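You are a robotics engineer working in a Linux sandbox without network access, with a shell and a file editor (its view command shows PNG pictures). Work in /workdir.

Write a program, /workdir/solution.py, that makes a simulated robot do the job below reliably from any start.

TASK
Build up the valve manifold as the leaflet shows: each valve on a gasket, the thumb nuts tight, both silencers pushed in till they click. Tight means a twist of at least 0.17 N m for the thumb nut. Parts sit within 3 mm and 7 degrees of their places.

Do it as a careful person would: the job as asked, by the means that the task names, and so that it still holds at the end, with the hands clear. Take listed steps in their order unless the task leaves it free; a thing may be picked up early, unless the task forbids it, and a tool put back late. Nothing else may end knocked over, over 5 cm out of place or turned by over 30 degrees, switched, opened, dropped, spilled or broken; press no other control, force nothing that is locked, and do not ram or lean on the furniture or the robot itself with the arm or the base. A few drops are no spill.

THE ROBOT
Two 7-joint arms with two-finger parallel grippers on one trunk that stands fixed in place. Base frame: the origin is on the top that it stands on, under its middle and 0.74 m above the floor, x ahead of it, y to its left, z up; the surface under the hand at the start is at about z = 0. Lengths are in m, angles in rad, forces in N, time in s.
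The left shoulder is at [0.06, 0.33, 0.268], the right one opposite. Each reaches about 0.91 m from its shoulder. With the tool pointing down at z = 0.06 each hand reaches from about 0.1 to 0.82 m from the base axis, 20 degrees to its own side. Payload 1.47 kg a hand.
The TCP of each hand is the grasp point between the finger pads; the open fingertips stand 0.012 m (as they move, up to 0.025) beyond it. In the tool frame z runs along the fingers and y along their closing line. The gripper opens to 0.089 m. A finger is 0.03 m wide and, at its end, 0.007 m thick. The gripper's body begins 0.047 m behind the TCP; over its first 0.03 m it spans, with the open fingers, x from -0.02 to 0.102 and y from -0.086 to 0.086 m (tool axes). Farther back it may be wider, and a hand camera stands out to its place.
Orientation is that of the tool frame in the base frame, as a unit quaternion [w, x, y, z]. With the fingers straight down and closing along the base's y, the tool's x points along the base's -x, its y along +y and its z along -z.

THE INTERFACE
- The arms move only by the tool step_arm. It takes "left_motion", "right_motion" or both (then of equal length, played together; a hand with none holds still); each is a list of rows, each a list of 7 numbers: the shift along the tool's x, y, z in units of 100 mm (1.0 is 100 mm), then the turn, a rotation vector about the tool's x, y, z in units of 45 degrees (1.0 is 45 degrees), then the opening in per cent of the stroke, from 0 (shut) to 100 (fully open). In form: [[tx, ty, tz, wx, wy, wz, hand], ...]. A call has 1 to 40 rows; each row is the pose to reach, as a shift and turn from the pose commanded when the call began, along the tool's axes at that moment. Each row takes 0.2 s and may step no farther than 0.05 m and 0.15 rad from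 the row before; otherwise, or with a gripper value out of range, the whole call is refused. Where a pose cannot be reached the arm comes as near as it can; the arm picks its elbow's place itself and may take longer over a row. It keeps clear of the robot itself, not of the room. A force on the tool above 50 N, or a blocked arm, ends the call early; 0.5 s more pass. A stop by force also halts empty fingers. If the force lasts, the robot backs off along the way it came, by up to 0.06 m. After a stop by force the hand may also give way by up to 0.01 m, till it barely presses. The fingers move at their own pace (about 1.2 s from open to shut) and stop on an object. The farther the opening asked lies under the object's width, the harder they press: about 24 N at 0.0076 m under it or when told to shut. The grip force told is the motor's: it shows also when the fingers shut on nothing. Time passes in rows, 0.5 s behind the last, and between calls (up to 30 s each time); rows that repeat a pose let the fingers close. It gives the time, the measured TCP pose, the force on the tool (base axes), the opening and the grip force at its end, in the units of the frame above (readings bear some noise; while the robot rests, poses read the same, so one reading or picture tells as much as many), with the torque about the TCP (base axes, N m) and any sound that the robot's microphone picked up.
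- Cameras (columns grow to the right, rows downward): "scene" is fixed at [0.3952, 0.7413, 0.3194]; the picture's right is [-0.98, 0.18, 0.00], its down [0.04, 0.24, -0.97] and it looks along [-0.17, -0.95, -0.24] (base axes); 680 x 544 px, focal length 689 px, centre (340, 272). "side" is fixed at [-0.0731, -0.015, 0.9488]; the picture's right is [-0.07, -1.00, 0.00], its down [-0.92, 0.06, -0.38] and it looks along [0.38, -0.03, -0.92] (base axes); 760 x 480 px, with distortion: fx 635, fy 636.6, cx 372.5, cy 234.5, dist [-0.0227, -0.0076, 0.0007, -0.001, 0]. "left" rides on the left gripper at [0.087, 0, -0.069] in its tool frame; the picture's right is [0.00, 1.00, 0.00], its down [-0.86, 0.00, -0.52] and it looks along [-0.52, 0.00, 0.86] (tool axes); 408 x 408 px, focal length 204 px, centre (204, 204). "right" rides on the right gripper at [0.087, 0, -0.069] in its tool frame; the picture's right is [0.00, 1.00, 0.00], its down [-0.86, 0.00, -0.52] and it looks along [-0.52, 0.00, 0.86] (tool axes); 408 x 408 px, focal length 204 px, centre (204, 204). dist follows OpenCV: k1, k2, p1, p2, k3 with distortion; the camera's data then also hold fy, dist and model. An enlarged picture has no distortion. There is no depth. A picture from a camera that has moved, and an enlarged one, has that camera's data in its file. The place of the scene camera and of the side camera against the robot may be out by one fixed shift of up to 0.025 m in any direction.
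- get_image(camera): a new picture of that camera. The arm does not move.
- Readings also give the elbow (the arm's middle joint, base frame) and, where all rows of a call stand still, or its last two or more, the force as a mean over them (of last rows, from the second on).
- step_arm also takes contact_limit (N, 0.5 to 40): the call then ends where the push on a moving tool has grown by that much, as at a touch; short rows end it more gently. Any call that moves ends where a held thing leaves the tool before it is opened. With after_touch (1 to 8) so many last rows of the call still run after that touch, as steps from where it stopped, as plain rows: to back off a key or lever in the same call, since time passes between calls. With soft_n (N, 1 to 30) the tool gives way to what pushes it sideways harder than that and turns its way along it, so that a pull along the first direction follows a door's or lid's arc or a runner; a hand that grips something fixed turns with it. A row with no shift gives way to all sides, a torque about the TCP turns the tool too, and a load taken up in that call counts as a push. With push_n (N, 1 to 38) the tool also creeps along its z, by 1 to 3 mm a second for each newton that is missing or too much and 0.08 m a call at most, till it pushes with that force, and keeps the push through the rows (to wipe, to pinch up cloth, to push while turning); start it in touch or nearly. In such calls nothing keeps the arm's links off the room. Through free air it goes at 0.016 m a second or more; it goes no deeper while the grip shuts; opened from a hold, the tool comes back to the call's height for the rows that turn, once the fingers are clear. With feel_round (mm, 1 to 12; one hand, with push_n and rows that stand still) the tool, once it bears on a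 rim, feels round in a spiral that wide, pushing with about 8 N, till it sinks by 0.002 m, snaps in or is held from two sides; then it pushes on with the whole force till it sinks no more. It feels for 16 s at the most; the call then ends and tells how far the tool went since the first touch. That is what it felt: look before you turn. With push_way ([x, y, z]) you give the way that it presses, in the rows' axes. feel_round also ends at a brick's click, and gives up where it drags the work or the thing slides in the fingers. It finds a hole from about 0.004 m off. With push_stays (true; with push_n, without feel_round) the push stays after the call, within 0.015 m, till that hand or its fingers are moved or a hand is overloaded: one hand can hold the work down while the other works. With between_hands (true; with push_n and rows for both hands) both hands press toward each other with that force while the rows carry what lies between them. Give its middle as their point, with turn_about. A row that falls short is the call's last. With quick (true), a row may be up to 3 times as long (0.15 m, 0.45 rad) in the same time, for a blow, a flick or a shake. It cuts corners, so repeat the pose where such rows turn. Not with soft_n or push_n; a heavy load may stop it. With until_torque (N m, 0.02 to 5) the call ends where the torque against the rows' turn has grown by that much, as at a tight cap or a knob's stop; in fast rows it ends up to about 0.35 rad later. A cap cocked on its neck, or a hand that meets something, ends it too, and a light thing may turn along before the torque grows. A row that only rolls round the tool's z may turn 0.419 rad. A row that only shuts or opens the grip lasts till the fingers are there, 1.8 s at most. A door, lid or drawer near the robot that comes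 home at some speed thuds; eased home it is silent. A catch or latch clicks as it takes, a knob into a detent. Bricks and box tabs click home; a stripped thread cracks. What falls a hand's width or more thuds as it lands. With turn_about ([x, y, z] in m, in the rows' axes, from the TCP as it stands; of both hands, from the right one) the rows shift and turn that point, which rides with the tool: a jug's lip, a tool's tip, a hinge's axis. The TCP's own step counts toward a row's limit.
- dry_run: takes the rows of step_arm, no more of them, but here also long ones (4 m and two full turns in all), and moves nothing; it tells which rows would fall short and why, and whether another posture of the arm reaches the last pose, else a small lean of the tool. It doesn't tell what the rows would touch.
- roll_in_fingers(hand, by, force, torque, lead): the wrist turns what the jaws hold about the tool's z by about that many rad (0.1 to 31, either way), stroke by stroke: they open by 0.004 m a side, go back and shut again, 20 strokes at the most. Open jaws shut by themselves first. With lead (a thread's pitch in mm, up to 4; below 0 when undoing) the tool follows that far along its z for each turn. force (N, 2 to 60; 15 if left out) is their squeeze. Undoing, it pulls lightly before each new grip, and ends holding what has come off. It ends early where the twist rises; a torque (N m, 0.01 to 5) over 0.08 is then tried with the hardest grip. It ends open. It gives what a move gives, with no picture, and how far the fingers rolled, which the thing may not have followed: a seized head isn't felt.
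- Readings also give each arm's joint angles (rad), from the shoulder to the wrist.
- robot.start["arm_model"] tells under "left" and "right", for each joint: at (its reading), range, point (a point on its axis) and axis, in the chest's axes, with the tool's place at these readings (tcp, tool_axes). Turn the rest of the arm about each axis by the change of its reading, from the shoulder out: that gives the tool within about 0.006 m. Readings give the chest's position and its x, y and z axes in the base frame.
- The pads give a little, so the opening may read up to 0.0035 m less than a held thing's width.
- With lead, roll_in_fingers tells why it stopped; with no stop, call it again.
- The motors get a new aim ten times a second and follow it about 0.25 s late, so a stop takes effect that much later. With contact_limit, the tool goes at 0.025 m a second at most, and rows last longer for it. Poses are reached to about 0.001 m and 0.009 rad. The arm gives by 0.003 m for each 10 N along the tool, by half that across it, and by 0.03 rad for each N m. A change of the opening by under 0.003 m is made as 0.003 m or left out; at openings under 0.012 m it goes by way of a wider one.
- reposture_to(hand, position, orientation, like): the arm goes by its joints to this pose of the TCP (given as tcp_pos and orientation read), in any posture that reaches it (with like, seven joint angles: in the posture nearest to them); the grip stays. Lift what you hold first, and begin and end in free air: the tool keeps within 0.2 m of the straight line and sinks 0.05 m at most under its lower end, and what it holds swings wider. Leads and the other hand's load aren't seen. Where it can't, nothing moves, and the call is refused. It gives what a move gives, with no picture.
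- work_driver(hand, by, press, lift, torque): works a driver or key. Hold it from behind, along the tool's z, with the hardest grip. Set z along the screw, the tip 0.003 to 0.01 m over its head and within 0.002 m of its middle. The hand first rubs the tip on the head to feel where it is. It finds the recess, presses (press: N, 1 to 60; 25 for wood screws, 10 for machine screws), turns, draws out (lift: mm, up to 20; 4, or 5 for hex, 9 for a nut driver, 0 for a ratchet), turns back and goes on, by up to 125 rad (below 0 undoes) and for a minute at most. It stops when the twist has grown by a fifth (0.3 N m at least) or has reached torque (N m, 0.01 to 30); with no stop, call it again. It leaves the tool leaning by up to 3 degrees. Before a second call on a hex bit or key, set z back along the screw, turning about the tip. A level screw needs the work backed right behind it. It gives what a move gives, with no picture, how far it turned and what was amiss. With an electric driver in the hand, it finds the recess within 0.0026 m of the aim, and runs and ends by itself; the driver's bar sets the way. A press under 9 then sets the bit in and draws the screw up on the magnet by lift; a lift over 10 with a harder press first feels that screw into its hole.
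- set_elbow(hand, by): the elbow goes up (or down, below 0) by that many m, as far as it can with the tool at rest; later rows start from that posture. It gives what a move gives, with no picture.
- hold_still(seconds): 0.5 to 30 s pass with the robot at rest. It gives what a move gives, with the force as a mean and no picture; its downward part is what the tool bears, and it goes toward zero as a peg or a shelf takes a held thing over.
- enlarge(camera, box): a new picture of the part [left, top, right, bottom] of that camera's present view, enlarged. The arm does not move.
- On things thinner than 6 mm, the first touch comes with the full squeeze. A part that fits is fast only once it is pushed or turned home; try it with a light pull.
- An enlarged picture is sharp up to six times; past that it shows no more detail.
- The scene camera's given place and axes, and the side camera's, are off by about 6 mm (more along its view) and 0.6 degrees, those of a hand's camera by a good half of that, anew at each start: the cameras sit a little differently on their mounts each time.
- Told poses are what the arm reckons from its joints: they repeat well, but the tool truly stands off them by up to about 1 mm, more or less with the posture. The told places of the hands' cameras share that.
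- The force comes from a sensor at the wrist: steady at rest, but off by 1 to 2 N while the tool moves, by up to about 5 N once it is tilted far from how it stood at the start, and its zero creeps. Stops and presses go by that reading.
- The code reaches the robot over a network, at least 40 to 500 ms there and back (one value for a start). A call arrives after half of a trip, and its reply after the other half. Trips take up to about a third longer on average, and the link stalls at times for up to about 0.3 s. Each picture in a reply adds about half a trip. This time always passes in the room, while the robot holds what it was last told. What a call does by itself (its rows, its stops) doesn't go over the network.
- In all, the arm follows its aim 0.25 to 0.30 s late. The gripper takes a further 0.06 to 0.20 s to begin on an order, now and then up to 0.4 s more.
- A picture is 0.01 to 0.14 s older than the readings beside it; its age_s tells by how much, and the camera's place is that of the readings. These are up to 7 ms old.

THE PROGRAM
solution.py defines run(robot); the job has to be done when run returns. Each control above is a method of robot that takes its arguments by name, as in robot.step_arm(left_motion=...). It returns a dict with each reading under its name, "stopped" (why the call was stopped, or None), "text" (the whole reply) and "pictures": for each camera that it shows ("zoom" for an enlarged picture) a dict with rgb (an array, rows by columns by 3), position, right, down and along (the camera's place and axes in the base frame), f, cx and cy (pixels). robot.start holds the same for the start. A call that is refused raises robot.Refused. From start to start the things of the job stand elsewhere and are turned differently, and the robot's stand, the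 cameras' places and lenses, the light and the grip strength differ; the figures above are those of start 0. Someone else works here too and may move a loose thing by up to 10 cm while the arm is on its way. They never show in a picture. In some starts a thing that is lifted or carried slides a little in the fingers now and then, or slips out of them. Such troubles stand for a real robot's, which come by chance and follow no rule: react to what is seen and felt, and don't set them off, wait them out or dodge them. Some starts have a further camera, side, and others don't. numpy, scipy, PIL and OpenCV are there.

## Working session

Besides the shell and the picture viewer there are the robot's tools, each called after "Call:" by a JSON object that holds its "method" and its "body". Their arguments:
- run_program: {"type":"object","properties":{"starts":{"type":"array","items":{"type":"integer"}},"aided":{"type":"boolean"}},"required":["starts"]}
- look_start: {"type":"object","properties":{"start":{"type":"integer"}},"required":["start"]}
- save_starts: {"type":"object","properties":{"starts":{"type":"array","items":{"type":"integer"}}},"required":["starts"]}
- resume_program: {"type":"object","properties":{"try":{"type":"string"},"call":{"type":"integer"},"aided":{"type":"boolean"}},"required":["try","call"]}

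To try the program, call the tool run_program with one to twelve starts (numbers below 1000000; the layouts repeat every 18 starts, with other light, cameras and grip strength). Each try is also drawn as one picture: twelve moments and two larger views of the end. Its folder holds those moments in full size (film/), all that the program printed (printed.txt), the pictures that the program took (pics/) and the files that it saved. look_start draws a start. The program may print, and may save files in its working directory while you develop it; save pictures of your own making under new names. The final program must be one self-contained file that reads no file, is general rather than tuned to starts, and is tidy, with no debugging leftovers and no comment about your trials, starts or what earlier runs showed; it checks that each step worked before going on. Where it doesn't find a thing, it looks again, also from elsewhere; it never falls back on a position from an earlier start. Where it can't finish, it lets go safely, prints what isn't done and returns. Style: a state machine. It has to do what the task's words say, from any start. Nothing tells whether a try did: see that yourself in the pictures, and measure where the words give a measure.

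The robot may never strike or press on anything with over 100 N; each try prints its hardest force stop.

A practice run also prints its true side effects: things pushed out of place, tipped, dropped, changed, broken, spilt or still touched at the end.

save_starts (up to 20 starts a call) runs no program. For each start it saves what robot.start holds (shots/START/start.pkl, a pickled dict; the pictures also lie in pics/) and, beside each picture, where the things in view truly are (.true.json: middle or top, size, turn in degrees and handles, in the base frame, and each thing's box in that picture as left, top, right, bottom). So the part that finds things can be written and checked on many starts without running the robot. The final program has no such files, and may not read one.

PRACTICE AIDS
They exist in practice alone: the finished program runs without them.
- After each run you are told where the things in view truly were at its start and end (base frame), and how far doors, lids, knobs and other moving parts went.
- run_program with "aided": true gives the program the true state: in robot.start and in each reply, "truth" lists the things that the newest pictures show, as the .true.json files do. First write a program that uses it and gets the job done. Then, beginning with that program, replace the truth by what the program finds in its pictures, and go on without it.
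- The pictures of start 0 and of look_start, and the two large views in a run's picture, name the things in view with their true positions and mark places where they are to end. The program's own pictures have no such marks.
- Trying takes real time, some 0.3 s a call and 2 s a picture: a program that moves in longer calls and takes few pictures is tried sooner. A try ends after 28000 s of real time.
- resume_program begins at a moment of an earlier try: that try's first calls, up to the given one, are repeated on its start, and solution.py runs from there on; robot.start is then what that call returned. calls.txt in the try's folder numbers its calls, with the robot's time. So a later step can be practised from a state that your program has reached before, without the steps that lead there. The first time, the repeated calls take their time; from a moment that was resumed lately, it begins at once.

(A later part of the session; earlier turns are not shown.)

Call:
{"method": "run_program", "body": {"starts": [153,154,155,156,157,158,159,160,161]}}

```text
start 153: the program ran to its end; ended at 1339 s after 870 calls; force stops 0; side effects: none; picture: runs/059_start153/film.png
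truly, at the start (base frame, m): valve gasket middle [0.268, 0.276, 0.019], turned -90.0 degrees; solenoid valve middle [0.367, 0.168, 0.019], turned -90.0 degrees; valve gasket middle [0.268, 0.222, 0.019], turned -90.0 degrees; solenoid valve middle [0.367, 0.276, 0.019], turned -90.0 degrees; valve gasket middle [0.268, 0.168, 0.019], turned -90.0 degrees; solenoid valve middle [0.367, 0.222, 0.019], turned -90.0 degrees; thumb nut middle [0.292, -0.258, 0.013], turned -151.0 degrees; thumb nut middle [0.268, -0.302, 0.013], turned 90.0 degrees; thumb nut middle [0.268, -0.356, 0.013], turned 90.0 degrees; silencer middle [0.338, -0.272, 0.033], turned 90.0 degrees; silencer middle [0.336, -0.313, 0.013], turned 25.0 degrees; leaflet middle [0.544, -0.083, 0.133], turned -89.0 degrees; valve manifold middle [0.303, -0.04, 0.038], turned -90.0 degrees; grey valve tray middle [0.323, 0.222, 0.009], turned -90.0 degrees; yellow parts tray middle [0.303, -0.302, 0.011], turned -90.0 degrees
truly, at the end (base frame, m): valve gasket middle [0.302, -0.09, 0.034], turned -90.0 degrees; solenoid valve middle [0.314, 0.01, 0.05], turned -90.0 degrees; valve gasket middle [0.302, -0.04, 0.034], turned -90.0 degrees; solenoid valve middle [0.314, -0.04, 0.05], turned -90.0 degrees; valve gasket middle [0.303, 0.011, 0.034], turned -88.0 degrees; solenoid valve middle [0.313, -0.089, 0.05], turned -90.0 degrees; thumb nut middle [0.302, 0.01, 0.072], turned -137.0 degrees; thumb nut middle [0.302, -0.09, 0.072], turned 94.0 degrees; thumb nut middle [0.302, -0.04, 0.072], turned 122.0 degrees; silencer middle [0.303, 0.064, 0.044], turned 137.0 degrees; silencer middle [0.301, -0.144, 0.044], turned -16.0 degrees; orange t-shirt middle [0.302, 0.491, 0.04], its own corners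 (two of the hem, then the upper outer ends) [[0.346, 0.432, 0.006], [0.298, 0.468, 0.005], [0.308, 0.59, 0.005], [0.385, 0.452, 0.005]], the middle of its top edge [0.295, 0.516, 0.061], 17% lying open; blue t-shirt middle [0.302, -0.569, 0.04], its own corners (two of the hem, then the upper outer ends) [[0.347, -0.628, 0.006], [0.298, -0.592, 0.005], [0.309, -0.47, 0.005], [0.385, -0.608, 0.005]], the middle of its top edge [0.295, -0.544, 0.061], 17% lying open; shirt basket middle [0.3, 0.495, 0.025], turned -90.0 degrees; shirt basket middle [0.3, -0.565, 0.025], turned -90.0 degrees; yellow parts tray middle [0.303, -0.302, 0.011], turned -90.0 degrees
The manifold is built.

start 154: the program ran to its end; ended at 1331 s after 862 calls; force stops 0; side effects: none; picture: runs/059_start154/film.png
truly, at the start (base frame, m): valve gasket middle [0.268, 0.376, 0.019], turned -90.0 degrees; solenoid valve middle [0.367, 0.268, 0.019], turned -90.0 degrees; valve gasket middle [0.268, 0.322, 0.019], turned -90.0 degrees; solenoid valve middle [0.367, 0.376, 0.019], turned -90.0 degrees; valve gasket middle [0.268, 0.268, 0.019], turned -90.0 degrees; solenoid valve middle [0.367, 0.322, 0.019], turned -90.0 degrees; thumb nut middle [0.282, -0.157, 0.013], turned -172.0 degrees; thumb nut middle [0.268, -0.202, 0.013], turned 90.0 degrees; thumb nut middle [0.268, -0.256, 0.013], turned 90.0 degrees; silencer middle [0.343, -0.146, 0.013], turned -56.0 degrees; silencer middle [0.349, -0.253, 0.013], turned 41.0 degrees; grey valve tray middle [0.323, 0.322, 0.009], turned -90.0 degrees; leaflet middle [0.538, 0.06, 0.133], turned -90.0 degrees; yellow parts tray middle [0.303, -0.202, 0.011], turned -90.0 degrees; valve manifold middle [0.303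, 0.06, 0.038], turned -90.0 degrees; orange t-shirt middle [0.301, 0.591, 0.04], its own corners (two of the hem, then the upper outer ends) [[0.346, 0.532, 0.006], [0.298, 0.568, 0.005], [0.308, 0.69, 0.005], [0.385, 0.552, 0.005]], the middle of its top edge [0.295, 0.616, 0.061], 17% lying open
truly, at the end (base frame, m): valve gasket middle [0.303, 0.06, 0.034], turned -90.0 degrees; solenoid valve middle [0.314, 0.109, 0.05], turned -92.0 degrees; valve gasket middle [0.303, 0.009, 0.034], turned -90.0 degrees; solenoid valve middle [0.314, 0.059, 0.05], turned -90.0 degrees; valve gasket middle [0.303, 0.109, 0.034], turned -91.0 degrees; solenoid valve middle [0.314, 0.009, 0.05], turned -90.0 degrees; thumb nut middle [0.303, 0.11, 0.072], turned -130.0 degrees; thumb nut middle [0.303, 0.06, 0.072], turned 91.0 degrees; thumb nut middle [0.303, 0.01, 0.072], turned 98.0 degrees; silencer middle [0.303, 0.164, 0.044], turned 176.0 degrees; silencer middle [0.302, -0.044, 0.044], turned -88.0 degrees; blue t-shirt middle [0.302, -0.469, 0.04], its own corners (two of the hem, then the upper outer ends) [[0.347, -0.528, 0.006], [0.298, -0.492, 0.005], [0.309, -0.37, 0.005], [0.385, -0.508, 0.005]], the middle of its top edge [0.295, -0.444, 0.061], 17% lying open; shirt basket middle [0.3, -0.465, 0.025], turned -90.0 degrees; orange t-shirt middle [0.301, 0.591, 0.04], its own corners (two of the hem, then the upper outer ends) [[0.346, 0.532, 0.006], [0.298, 0.568, 0.005], [0.308, 0.69, 0.005], [0.385, 0.552, 0.005]], the middle of its top edge [0.295, 0.616, 0.061], 17% lying open; grey valve tray middle [0.323, 0.322, 0.009], turned -90.0 degrees; shirt basket middle [0.3, 0.595, 0.025], turned -90.0 degrees
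The manifold is built.

start 155: the program ran to its end; ended at 1314 s after 864 calls; force stops 0; side effects: none; picture: runs/059_start155/film.png
truly, at the start (base frame, m): valve gasket middle [0.268, 0.176, 0.019], turned -90.0 degrees; solenoid valve middle [0.367, 0.068, 0.019], turned -90.0 degrees; valve gasket middle [0.268, 0.122, 0.019], turned -90.0 degrees; solenoid valve middle [0.367, 0.176, 0.019], turned -90.0 degrees; valve gasket middle [0.268, 0.068, 0.019], turned -90.0 degrees; solenoid valve middle [0.36, 0.111, 0.019], turned 88.0 degrees; thumb nut middle [0.268, -0.348, 0.013], turned 90.0 degrees; thumb nut middle [0.268, -0.402, 0.013], turned 90.0 degrees; thumb nut middle [0.268, -0.456, 0.013], turned 90.0 degrees; silencer middle [0.302, -0.355, 0.013], turned -167.0 degrees; silencer middle [0.344, -0.411, 0.013], turned -50.0 degrees; yellow parts tray middle [0.303, -0.402, 0.011], turned -90.0 degrees; blue t-shirt middle [0.302, -0.669, 0.04], its own corners (two of the hem, then the upper outer ends) [[0.346, -0.728, 0.006], [0.298, -0.692, 0.005], [0.309, -0.57, 0.005], [0.385, -0.708, 0.005]], the middle of its top edge [0.295, -0.644, 0.061], 17% lying open; folded blue t-shirt middle [0.553, -0.633, 0.031], turned -89.0 degrees; folded blue t-shirt middle [0.561, -0.628, 0.01], turned -91.0 degrees; shirt basket middle [0.3, -0.665, 0.025], turned -90.0 degrees
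truly, at the end (base frame, m): valve gasket middle [0.303, -0.19, 0.034], turned -90.0 degrees; solenoid valve middle [0.313, -0.09, 0.05], turned -91.0 degrees; valve gasket middle [0.303, -0.14, 0.034], turned -90.0 degrees; solenoid valve middle [0.313, -0.14, 0.05], turned -90.0 degrees; valve gasket middle [0.302, -0.089, 0.034], turned -91.0 degrees; solenoid valve middle [0.313, -0.19, 0.05], turned -90.0 degrees; thumb nut middle [0.302, -0.19, 0.072], turned 119.0 degrees; thumb nut middle [0.302, -0.14, 0.072], turned 114.0 degrees; thumb nut middle [0.303, -0.09, 0.072], turned 137.0 degrees; silencer middle [0.303, -0.036, 0.044], turned 38.0 degrees; silencer middle [0.302, -0.244, 0.044], turned -38.0 degrees; orange t-shirt middle [0.302, 0.391, 0.04], its own corners (two of the hem, then the upper outer ends) [[0.346, 0.332, 0.006], [0.298, 0.368, 0.005], [0.309, 0.49, 0.005], [0.385, 0.352, 0.005]], the middle of its top edge [0.295, 0.416, 0.061], 17% lying open; shirt basket middle [0.3, 0.395, 0.025], turned -90.0 degrees; yellow parts tray middle [0.303, -0.402, 0.011], turned -90.0 degrees; blue t-shirt middle [0.302, -0.669, 0.04], its own corners (two of the hem, then the upper outer ends) [[0.346, -0.728, 0.006], [0.298, -0.692, 0.005], [0.309, -0.57, 0.005], [0.385, -0.708, 0.005]], the middle of its top edge [0.295, -0.644, 0.061], 17% lying open; shirt basket middle [0.3, -0.665, 0.025], turned -90.0 degrees
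The manifold is built.

start 156: the program ran to its end; ended at 1274 s after 859 calls; force stops 0; side effects: none; picture: runs/059_start156/film.png
truly, at the start (base frame, m): valve gasket middle [0.268, 0.176, 0.019], turned -90.0 degrees; solenoid valve middle [0.367, 0.068, 0.019], turned -90.0 degrees; valve gasket middle [0.268, 0.122, 0.019], turned -90.0 degrees; solenoid valve middle [0.367, 0.176, 0.019], turned -90.0 degrees; valve gasket middle [0.268, 0.068, 0.019], turned -90.0 degrees; solenoid valve middle [0.367, 0.122, 0.019], turned -90.0 degrees; thumb nut middle [0.309, -0.359, 0.013], turned -130.0 degrees; thumb nut middle [0.311, -0.414, 0.013], turned 130.0 degrees; thumb nut middle [0.268, -0.456, 0.013], turned 90.0 degrees; silencer middle [0.35, -0.346, 0.014], turned 177.0 degrees; silencer middle [0.341, -0.456, 0.013], turned 133.0 degrees; leaflet middle [0.54, -0.116, 0.133], turned -90.0 degrees; yellow parts tray middle [0.303, -0.402, 0.011], turned -90.0 degrees; blue t-shirt middle [0.302, -0.669, 0.04], its own corners (two of the hem, then the upper outer ends) [[0.346, -0.728, 0.006], [0.298, -0.692, 0.005], [0.309, -0.57, 0.005], [0.385, -0.708, 0.005]], the middle of its top edge [0.295, -0.644, 0.061], 17% lying open; folded blue t-shirt middle [0.553, -0.633, 0.031], turned -89.0 degrees; folded blue t-shirt middle [0.561, -0.628, 0.01], turned -91.0 degrees
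truly, at the end (base frame, m): valve gasket middle [0.303, -0.19, 0.034], turned -90.0 degrees; solenoid valve middle [0.313, -0.09, 0.05], turned -90.0 degrees; valve gasket middle [0.303, -0.09, 0.034], turned -90.0 degrees; solenoid valve middle [0.313, -0.139, 0.05], turned -89.0 degrees; valve gasket middle [0.303, -0.139, 0.034], turned -89.0 degrees; solenoid valve middle [0.314, -0.19, 0.05], turned -90.0 degrees; thumb nut middle [0.303, -0.19, 0.072], turned -123.0 degrees; thumb nut middle [0.303, -0.09, 0.072], turned -179.0 degrees; thumb nut middle [0.303, -0.14, 0.072], turned 142.0 degrees; silencer middle [0.303, -0.244, 0.044], turned -2.0 degrees; silencer middle [0.303, -0.036, 0.044], turned 92.0 degrees; orange t-shirt middle [0.302, 0.391, 0.04], its own corners (two of the hem, then the upper outer ends) [[0.346, 0.332, 0.006], [0.298, 0.368, 0.005], [0.309, 0.49, 0.005], [0.385, 0.352, 0.005]], the middle of its top edge [0.295, 0.416, 0.061], 17% lying open; shirt basket middle [0.3, 0.395, 0.025], turned -90.0 degrees; yellow parts tray middle [0.302, -0.402, 0.011], turned -90.0 degrees; blue t-shirt middle [0.302, -0.669, 0.04], its own corners (two of the hem, then the upper outer ends) [[0.346, -0.728, 0.006], [0.298, -0.692, 0.005], [0.309, -0.57, 0.005], [0.385, -0.708, 0.005]], the middle of its top edge [0.295, -0.644, 0.061], 17% lying open; shirt basket middle [0.3, -0.665, 0.025], turned -90.0 degrees
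The manifold is built.

start 157: the program ran to its end; ended at 1443 s after 824 calls; force stops 0; side effects: none; picture: runs/059_start157/film.png
truly, at the start (base frame, m): valve gasket middle [0.255, 0.324, 0.019], turned -87.0 degrees; solenoid valve middle [0.36, 0.222, 0.019], turned -87.0 degrees; valve gasket middle [0.258, 0.27, 0.019], turned -87.0 degrees; solenoid valve middle [0.354, 0.33, 0.019], turned -87.0 degrees; valve gasket middle [0.261, 0.217, 0.019], turned -87.0 degrees; solenoid valve middle [0.357, 0.276, 0.019], turned -87.0 degrees; thumb nut middle [0.268, -0.198, 0.013], turned 90.0 degrees; thumb nut middle [0.268, -0.252, 0.013], turned 90.0 degrees; thumb nut middle [0.268, -0.306, 0.013], turned 90.0 degrees; silencer middle [0.324, -0.204, 0.013], turned -17.0 degrees; silencer middle [0.338, -0.282, 0.033], turned 90.0 degrees; leaflet middle [0.547, 0.037, 0.133], turned -87.0 degrees; yellow parts tray middle [0.303, -0.252, 0.011], turned -90.0 degrees; grey valve tray middle [0.313, 0.273, 0.009], turned -87.0 degrees; valve manifold middle [0.303, 0.01, 0.038], turned -90.0 degrees; folded blue t-shirt middle [0.553, -0.483, 0.031], turned -89.0 degrees
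truly, at the end (base frame, m): valve gasket middle [0.303, -0.04, 0.034], turned -90.0 degrees; solenoid valve middle [0.314, 0.06, 0.05], turned -90.0 degrees; valve gasket middle [0.303, 0.01, 0.034], turned -90.0 degrees; solenoid valve middle [0.314, 0.01, 0.05], turned -90.0 degrees; valve gasket middle [0.303, 0.06, 0.034], turned -90.0 degrees; solenoid valve middle [0.314, -0.04, 0.05], turned -90.0 degrees; thumb nut middle [0.303, 0.06, 0.072], turned 102.0 degrees; thumb nut middle [0.303, 0.01, 0.072], turned 92.0 degrees; thumb nut middle [0.303, -0.04, 0.072], turned 100.0 degrees; silencer middle [0.303, -0.094, 0.044], turned 23.0 degrees; silencer middle [0.303, 0.114, 0.044], turned 134.0 degrees; blue t-shirt middle [0.302, -0.519, 0.04], its own corners (two of the hem, then the upper outer ends) [[0.347, -0.578, 0.006], [0.298, -0.542, 0.005], [0.309, -0.42, 0.005], [0.385, -0.558, 0.005]], the middle of its top edge [0.295, -0.494, 0.061], 17% lying open; orange t-shirt middle [0.301, 0.541, 0.04], its own corners (two of the hem, then the upper outer ends) [[0.346, 0.482, 0.006], [0.298, 0.518, 0.005], [0.308, 0.64, 0.005], [0.385, 0.502, 0.005]], the middle of its top edge [0.295, 0.566, 0.061], 17% lying open; shirt basket middle [0.3, -0.515, 0.025], turned -90.0 degrees; shirt basket middle [0.3, 0.545, 0.025], turned -90.0 degrees; grey valve tray middle [0.313, 0.273, 0.009], turned -87.0 degrees
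The manifold is built.

start 158: the program ran to its end; ended at 1377 s after 849 calls; force stops 0; side effects: none; picture: runs/059_start158/film.png
truly, at the start (base frame, m): valve gasket middle [0.256, 0.224, 0.019], turned -90.0 degrees; solenoid valve middle [0.354, 0.115, 0.019], turned -90.0 degrees; valve gasket middle [0.256, 0.17, 0.019], turned -90.0 degrees; solenoid valve middle [0.355, 0.223, 0.019], turned -90.0 degrees; valve gasket middle [0.255, 0.116, 0.019], turned -90.0 degrees; solenoid valve middle [0.355, 0.169, 0.019], turned -90.0 degrees; thumb nut middle [0.274, -0.303, 0.013], turned 99.0 degrees; thumb nut middle [0.282, -0.357, 0.013], turned 99.0 degrees; thumb nut middle [0.29, -0.41, 0.013], turned 99.0 degrees; silencer middle [0.322, -0.306, 0.013], turned -78.0 degrees; silencer middle [0.332, -0.404, 0.013], turned -118.0 degrees; leaflet middle [0.545, -0.088, 0.133], turned -93.0 degrees; yellow parts tray middle [0.317, -0.352, 0.011], turned -81.0 degrees; valve manifold middle [0.303, -0.09, 0.038], turned -90.0 degrees; grey valve tray middle [0.311, 0.17, 0.009], turned -90.0 degrees; blue t-shirt middle [0.302, -0.619, 0.04], its own corners (two of the hem, then the upper outer ends) [[0.347, -0.678, 0.006], [0.299, -0.642, 0.005], [0.309, -0.52, 0.005], [0.385, -0.658, 0.005]], the middle of its top edge [0.295, -0.594, 0.061], 17% lying open
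truly, at the end (base frame, m): valve gasket middle [0.302, -0.139, 0.034], turned -90.0 degrees; solenoid valve middle [0.313, -0.039, 0.05], turned -90.0 degrees; valve gasket middle [0.303, -0.089, 0.034], turned -91.0 degrees; solenoid valve middle [0.313, -0.09, 0.05], turned -91.0 degrees; valve gasket middle [0.302, -0.039, 0.034], turned -90.0 degrees; solenoid valve middle [0.314, -0.14, 0.05], turned -90.0 degrees; thumb nut middle [0.302, -0.139, 0.072], turned 102.0 degrees; thumb nut middle [0.302, -0.089, 0.072], turned 113.0 degrees; thumb nut middle [0.302, -0.039, 0.072], turned 135.0 degrees; silencer middle [0.302, -0.193, 0.044], turned -175.0 degrees; silencer middle [0.302, 0.015, 0.044], turned 78.0 degrees; orange t-shirt middle [0.302, 0.441, 0.04], its own corners (two of the hem, then the upper outer ends) [[0.346, 0.382, 0.006], [0.298, 0.418, 0.005], [0.308, 0.54, 0.005], [0.385, 0.402, 0.005]], the middle of its top edge [0.295, 0.466, 0.061], 17% lying open; shirt basket middle [0.3, 0.445, 0.025], turned -90.0 degrees; yellow parts tray middle [0.317, -0.352, 0.011], turned -81.0 degrees; blue t-shirt middle [0.302, -0.619, 0.04], its own corners (two of the hem, then the upper outer ends) [[0.347, -0.678, 0.006], [0.299, -0.642, 0.005], [0.309, -0.52, 0.005], [0.385, -0.658, 0.005]], the middle of its top edge [0.295, -0.594, 0.061], 17% lying open; shirt basket middle [0.3, -0.615, 0.025], turned -90.0 degrees
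PICK: the fingers didn't close on the silencer
The manifold is built.

start 159: the program ran to its end; ended at 1398 s after 846 calls; force stops 0; side effects: none; picture: runs/059_start159/film.png
truly, at the start (base frame, m): valve gasket middle [0.258, 0.27, 0.019], turned -90.0 degrees; solenoid valve middle [0.357, 0.163, 0.019], turned -90.0 degrees; valve gasket middle [0.258, 0.216, 0.019], turned -90.0 degrees; solenoid valve middle [0.357, 0.271, 0.019], turned -90.0 degrees; valve gasket middle [0.258, 0.162, 0.019], turned -90.0 degrees; solenoid valve middle [0.357, 0.217, 0.019], turned -90.0 degrees; thumb nut middle [0.268, -0.248, 0.013], turned 90.0 degrees; thumb nut middle [0.268, -0.302, 0.013], turned 90.0 degrees; thumb nut middle [0.258, -0.36, 0.013], turned 35.0 degrees; silencer middle [0.316, -0.273, 0.013], turned 142.0 degrees; silencer middle [0.333, -0.351, 0.013], turned 110.0 degrees; leaflet middle [0.537, -0.034, 0.133], turned -89.0 degrees; grey valve tray middle [0.313, 0.217, 0.009], turned -90.0 degrees; valve manifold middle [0.303, -0.04, 0.038], turned -90.0 degrees; yellow parts tray middle [0.303, -0.302, 0.011], turned -90.0 degrees
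truly, at the end (base frame, m): valve gasket middle [0.303, -0.09, 0.034], turned -90.0 degrees; solenoid valve middle [0.315, 0.01, 0.05], turned -90.0 degrees; valve gasket middle [0.303, -0.04, 0.034], turned -90.0 degrees; solenoid valve middle [0.314, -0.041, 0.05], turned -90.0 degrees; valve gasket middle [0.303, 0.01, 0.034], turned -91.0 degrees; solenoid valve middle [0.314, -0.09, 0.05], turned -90.0 degrees; thumb nut middle [0.303, 0.01, 0.072], turned 102.0 degrees; thumb nut middle [0.303, -0.04, 0.072], turned 108.0 degrees; thumb nut middle [0.303, -0.09, 0.072], turned 58.0 degrees; silencer middle [0.303, -0.144, 0.044], turned 30.0 degrees; silencer middle [0.303, 0.064, 0.044], turned 67.0 degrees; orange t-shirt middle [0.302, 0.491, 0.04], its own corners (two of the hem, then the upper outer ends) [[0.346, 0.432, 0.006], [0.298, 0.468, 0.005], [0.308, 0.59, 0.005], [0.385, 0.452, 0.005]], the middle of its top edge [0.295, 0.516, 0.061], 17% lying open; blue t-shirt middle [0.302, -0.569, 0.04], its own corners (two of the hem, then the upper outer ends) [[0.347, -0.628, 0.006], [0.298, -0.592, 0.005], [0.309, -0.47, 0.005], [0.385, -0.608, 0.005]], the middle of its top edge [0.295, -0.544, 0.061], 17% lying open; shirt basket middle [0.3, 0.495, 0.025], turned -90.0 degrees; shirt basket middle [0.3, -0.565, 0.025], turned -90.0 degrees; yellow parts tray middle [0.303, -0.302, 0.011], turned -90.0 degrees
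The manifold is built.

start 160: the program ran to its end; ended at 1340 s after 886 calls; force stops 0; side effects: none; picture: runs/059_start160/film.png
truly, at the start (base frame, m): valve gasket middle [0.268, 0.326, 0.019], turned -90.0 degrees; solenoid valve middle [0.367, 0.218, 0.019], turned -90.0 degrees; valve gasket middle [0.268, 0.272, 0.019], turned -90.0 degrees; solenoid valve middle [0.367, 0.326, 0.019], turned -90.0 degrees; valve gasket middle [0.268, 0.218, 0.019], turned -90.0 degrees; solenoid valve middle [0.367, 0.272, 0.019], turned -90.0 degrees; thumb nut middle [0.257, -0.211, 0.013], turned 88.0 degrees; thumb nut middle [0.255, -0.265, 0.013], turned 88.0 degrees; thumb nut middle [0.304, -0.303, 0.013], turned -30.0 degrees; silencer middle [0.32, -0.215, 0.013], turned 97.0 degrees; silencer middle [0.33, -0.256, 0.013], turned -59.0 degrees; leaflet middle [0.538, 0.01, 0.133], turned -90.0 degrees; grey valve tray middle [0.323, 0.272, 0.009], turned -90.0 degrees; valve manifold middle [0.303, 0.01, 0.038], turned -90.0 degrees; yellow parts tray middle [0.29, -0.267, 0.011], turned -92.0 degrees; folded blue t-shirt middle [0.553, -0.483, 0.031], turned -89.0 degrees
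truly, at the end (base frame, m): valve gasket middle [0.302, -0.04, 0.034], turned -90.0 degrees; solenoid valve middle [0.314, 0.06, 0.05], turned -90.0 degrees; valve gasket middle [0.302, 0.01, 0.034], turned -90.0 degrees; solenoid valve middle [0.314, 0.01, 0.05], turned -90.0 degrees; valve gasket middle [0.303, 0.059, 0.034], turned -90.0 degrees; solenoid valve middle [0.314, -0.04, 0.05], turned -90.0 degrees; thumb nut middle [0.303, 0.06, 0.072], turned 89.0 degrees; thumb nut middle [0.303, -0.04, 0.072], turned 88.0 degrees; thumb nut middle [0.303, 0.01, 0.072], turned -32.0 degrees; silencer middle [0.303, 0.114, 0.044], turned 22.0 degrees; silencer middle [0.303, -0.094, 0.044], turned 22.0 degrees; blue t-shirt middle [0.302, -0.519, 0.04], its own corners (two of the hem, then the upper outer ends) [[0.347, -0.578, 0.006], [0.298, -0.542, 0.005], [0.309, -0.42, 0.005], [0.385, -0.558, 0.005]], the middle of its top edge [0.295, -0.494, 0.061], 17% lying open; orange t-shirt middle [0.301, 0.541, 0.04], its own corners (two of the hem, then the upper outer ends) [[0.346, 0.482, 0.006], [0.298, 0.518, 0.005], [0.308, 0.64, 0.005], [0.385, 0.502, 0.005]], the middle of its top edge [0.295, 0.566, 0.061], 17% lying open; shirt basket middle [0.3, -0.515, 0.025], turned -90.0 degrees; shirt basket middle [0.3, 0.545, 0.025], turned -90.0 degrees; grey valve tray middle [0.323, 0.272, 0.009], turned -90.0 degrees
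The manifold is built.

start 161: the program ran to its end; ended at 1420 s after 921 calls; force stops 0; side effects: none; picture: runs/059_start161/film.png
truly, at the start (base frame, m): valve gasket middle [0.264, 0.176, 0.019], turned -92.0 degrees; solenoid valve middle [0.36, 0.065, 0.019], turned -92.0 degrees; valve gasket middle [0.262, 0.122, 0.019], turned -92.0 degrees; solenoid valve middle [0.363, 0.173, 0.019], turned -92.0 degrees; valve gasket middle [0.261, 0.068, 0.019], turned -92.0 degrees; solenoid valve middle [0.361, 0.119, 0.019], turned -92.0 degrees; thumb nut middle [0.257, -0.349, 0.013], turned 89.0 degrees; thumb nut middle [0.256, -0.403, 0.013], turned 89.0 degrees; thumb nut middle [0.255, -0.457, 0.013], turned 89.0 degrees; silencer middle [0.293, -0.346, 0.013], turned 138.0 degrees; silencer middle [0.304, -0.44, 0.013], turned 63.0 degrees; leaflet middle [0.538, -0.14, 0.133], turned -90.0 degrees; blue t-shirt middle [0.302, -0.669, 0.04], its own corners (two of the hem, then the upper outer ends) [[0.346, -0.728, 0.006], [0.298, -0.692, 0.005], [0.309, -0.57, 0.005], [0.385, -0.708, 0.005]], the middle of its top edge [0.295, -0.644, 0.061], 17% lying open; valve manifold middle [0.303, -0.14, 0.038], turned -90.0 degrees; grey valve tray middle [0.317, 0.121, 0.009], turned -92.0 degrees; shirt basket middle [0.3, -0.665, 0.025], turned -90.0 degrees
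truly, at the end (base frame, m): valve gasket middle [0.303, -0.19, 0.034], turned -90.0 degrees; solenoid valve middle [0.314, -0.091, 0.05], turned -90.0 degrees; valve gasket middle [0.303, -0.14, 0.034], turned -90.0 degrees; solenoid valve middle [0.314, -0.14, 0.05], turned -90.0 degrees; valve gasket middle [0.303, -0.09, 0.034], turned -90.0 degrees; solenoid valve middle [0.314, -0.19, 0.05], turned -90.0 degrees; thumb nut middle [0.303, -0.19, 0.072], turned 88.0 degrees; thumb nut middle [0.303, -0.14, 0.072], turned 136.0 degrees; thumb nut middle [0.303, -0.09, 0.072], turned 145.0 degrees; silencer middle [0.303, -0.036, 0.044], turned 77.0 degrees; silencer middle [0.303, -0.244, 0.044], turned -69.0 degrees; shirt basket middle [0.3, 0.395, 0.025], turned -90.0 degrees; yellow parts tray middle [0.291, -0.404, 0.011], turned -91.0 degrees; blue t-shirt middle [0.302, -0.669, 0.04], its own corners (two of the hem, then the upper outer ends) [[0.346, -0.728, 0.006], [0.298, -0.692, 0.005], [0.309, -0.57, 0.005], [0.385, -0.708, 0.005]], the middle of its top edge [0.295, -0.644, 0.061], 17% lying open; shirt basket middle [0.3, -0.665, 0.025], turned -90.0 degrees; folded blue t-shirt middle [0.553, -0.633, 0.031], turned -89.0 degrees
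PICK: the fingers met something on their way down to the silencer
The manifold is built.
```

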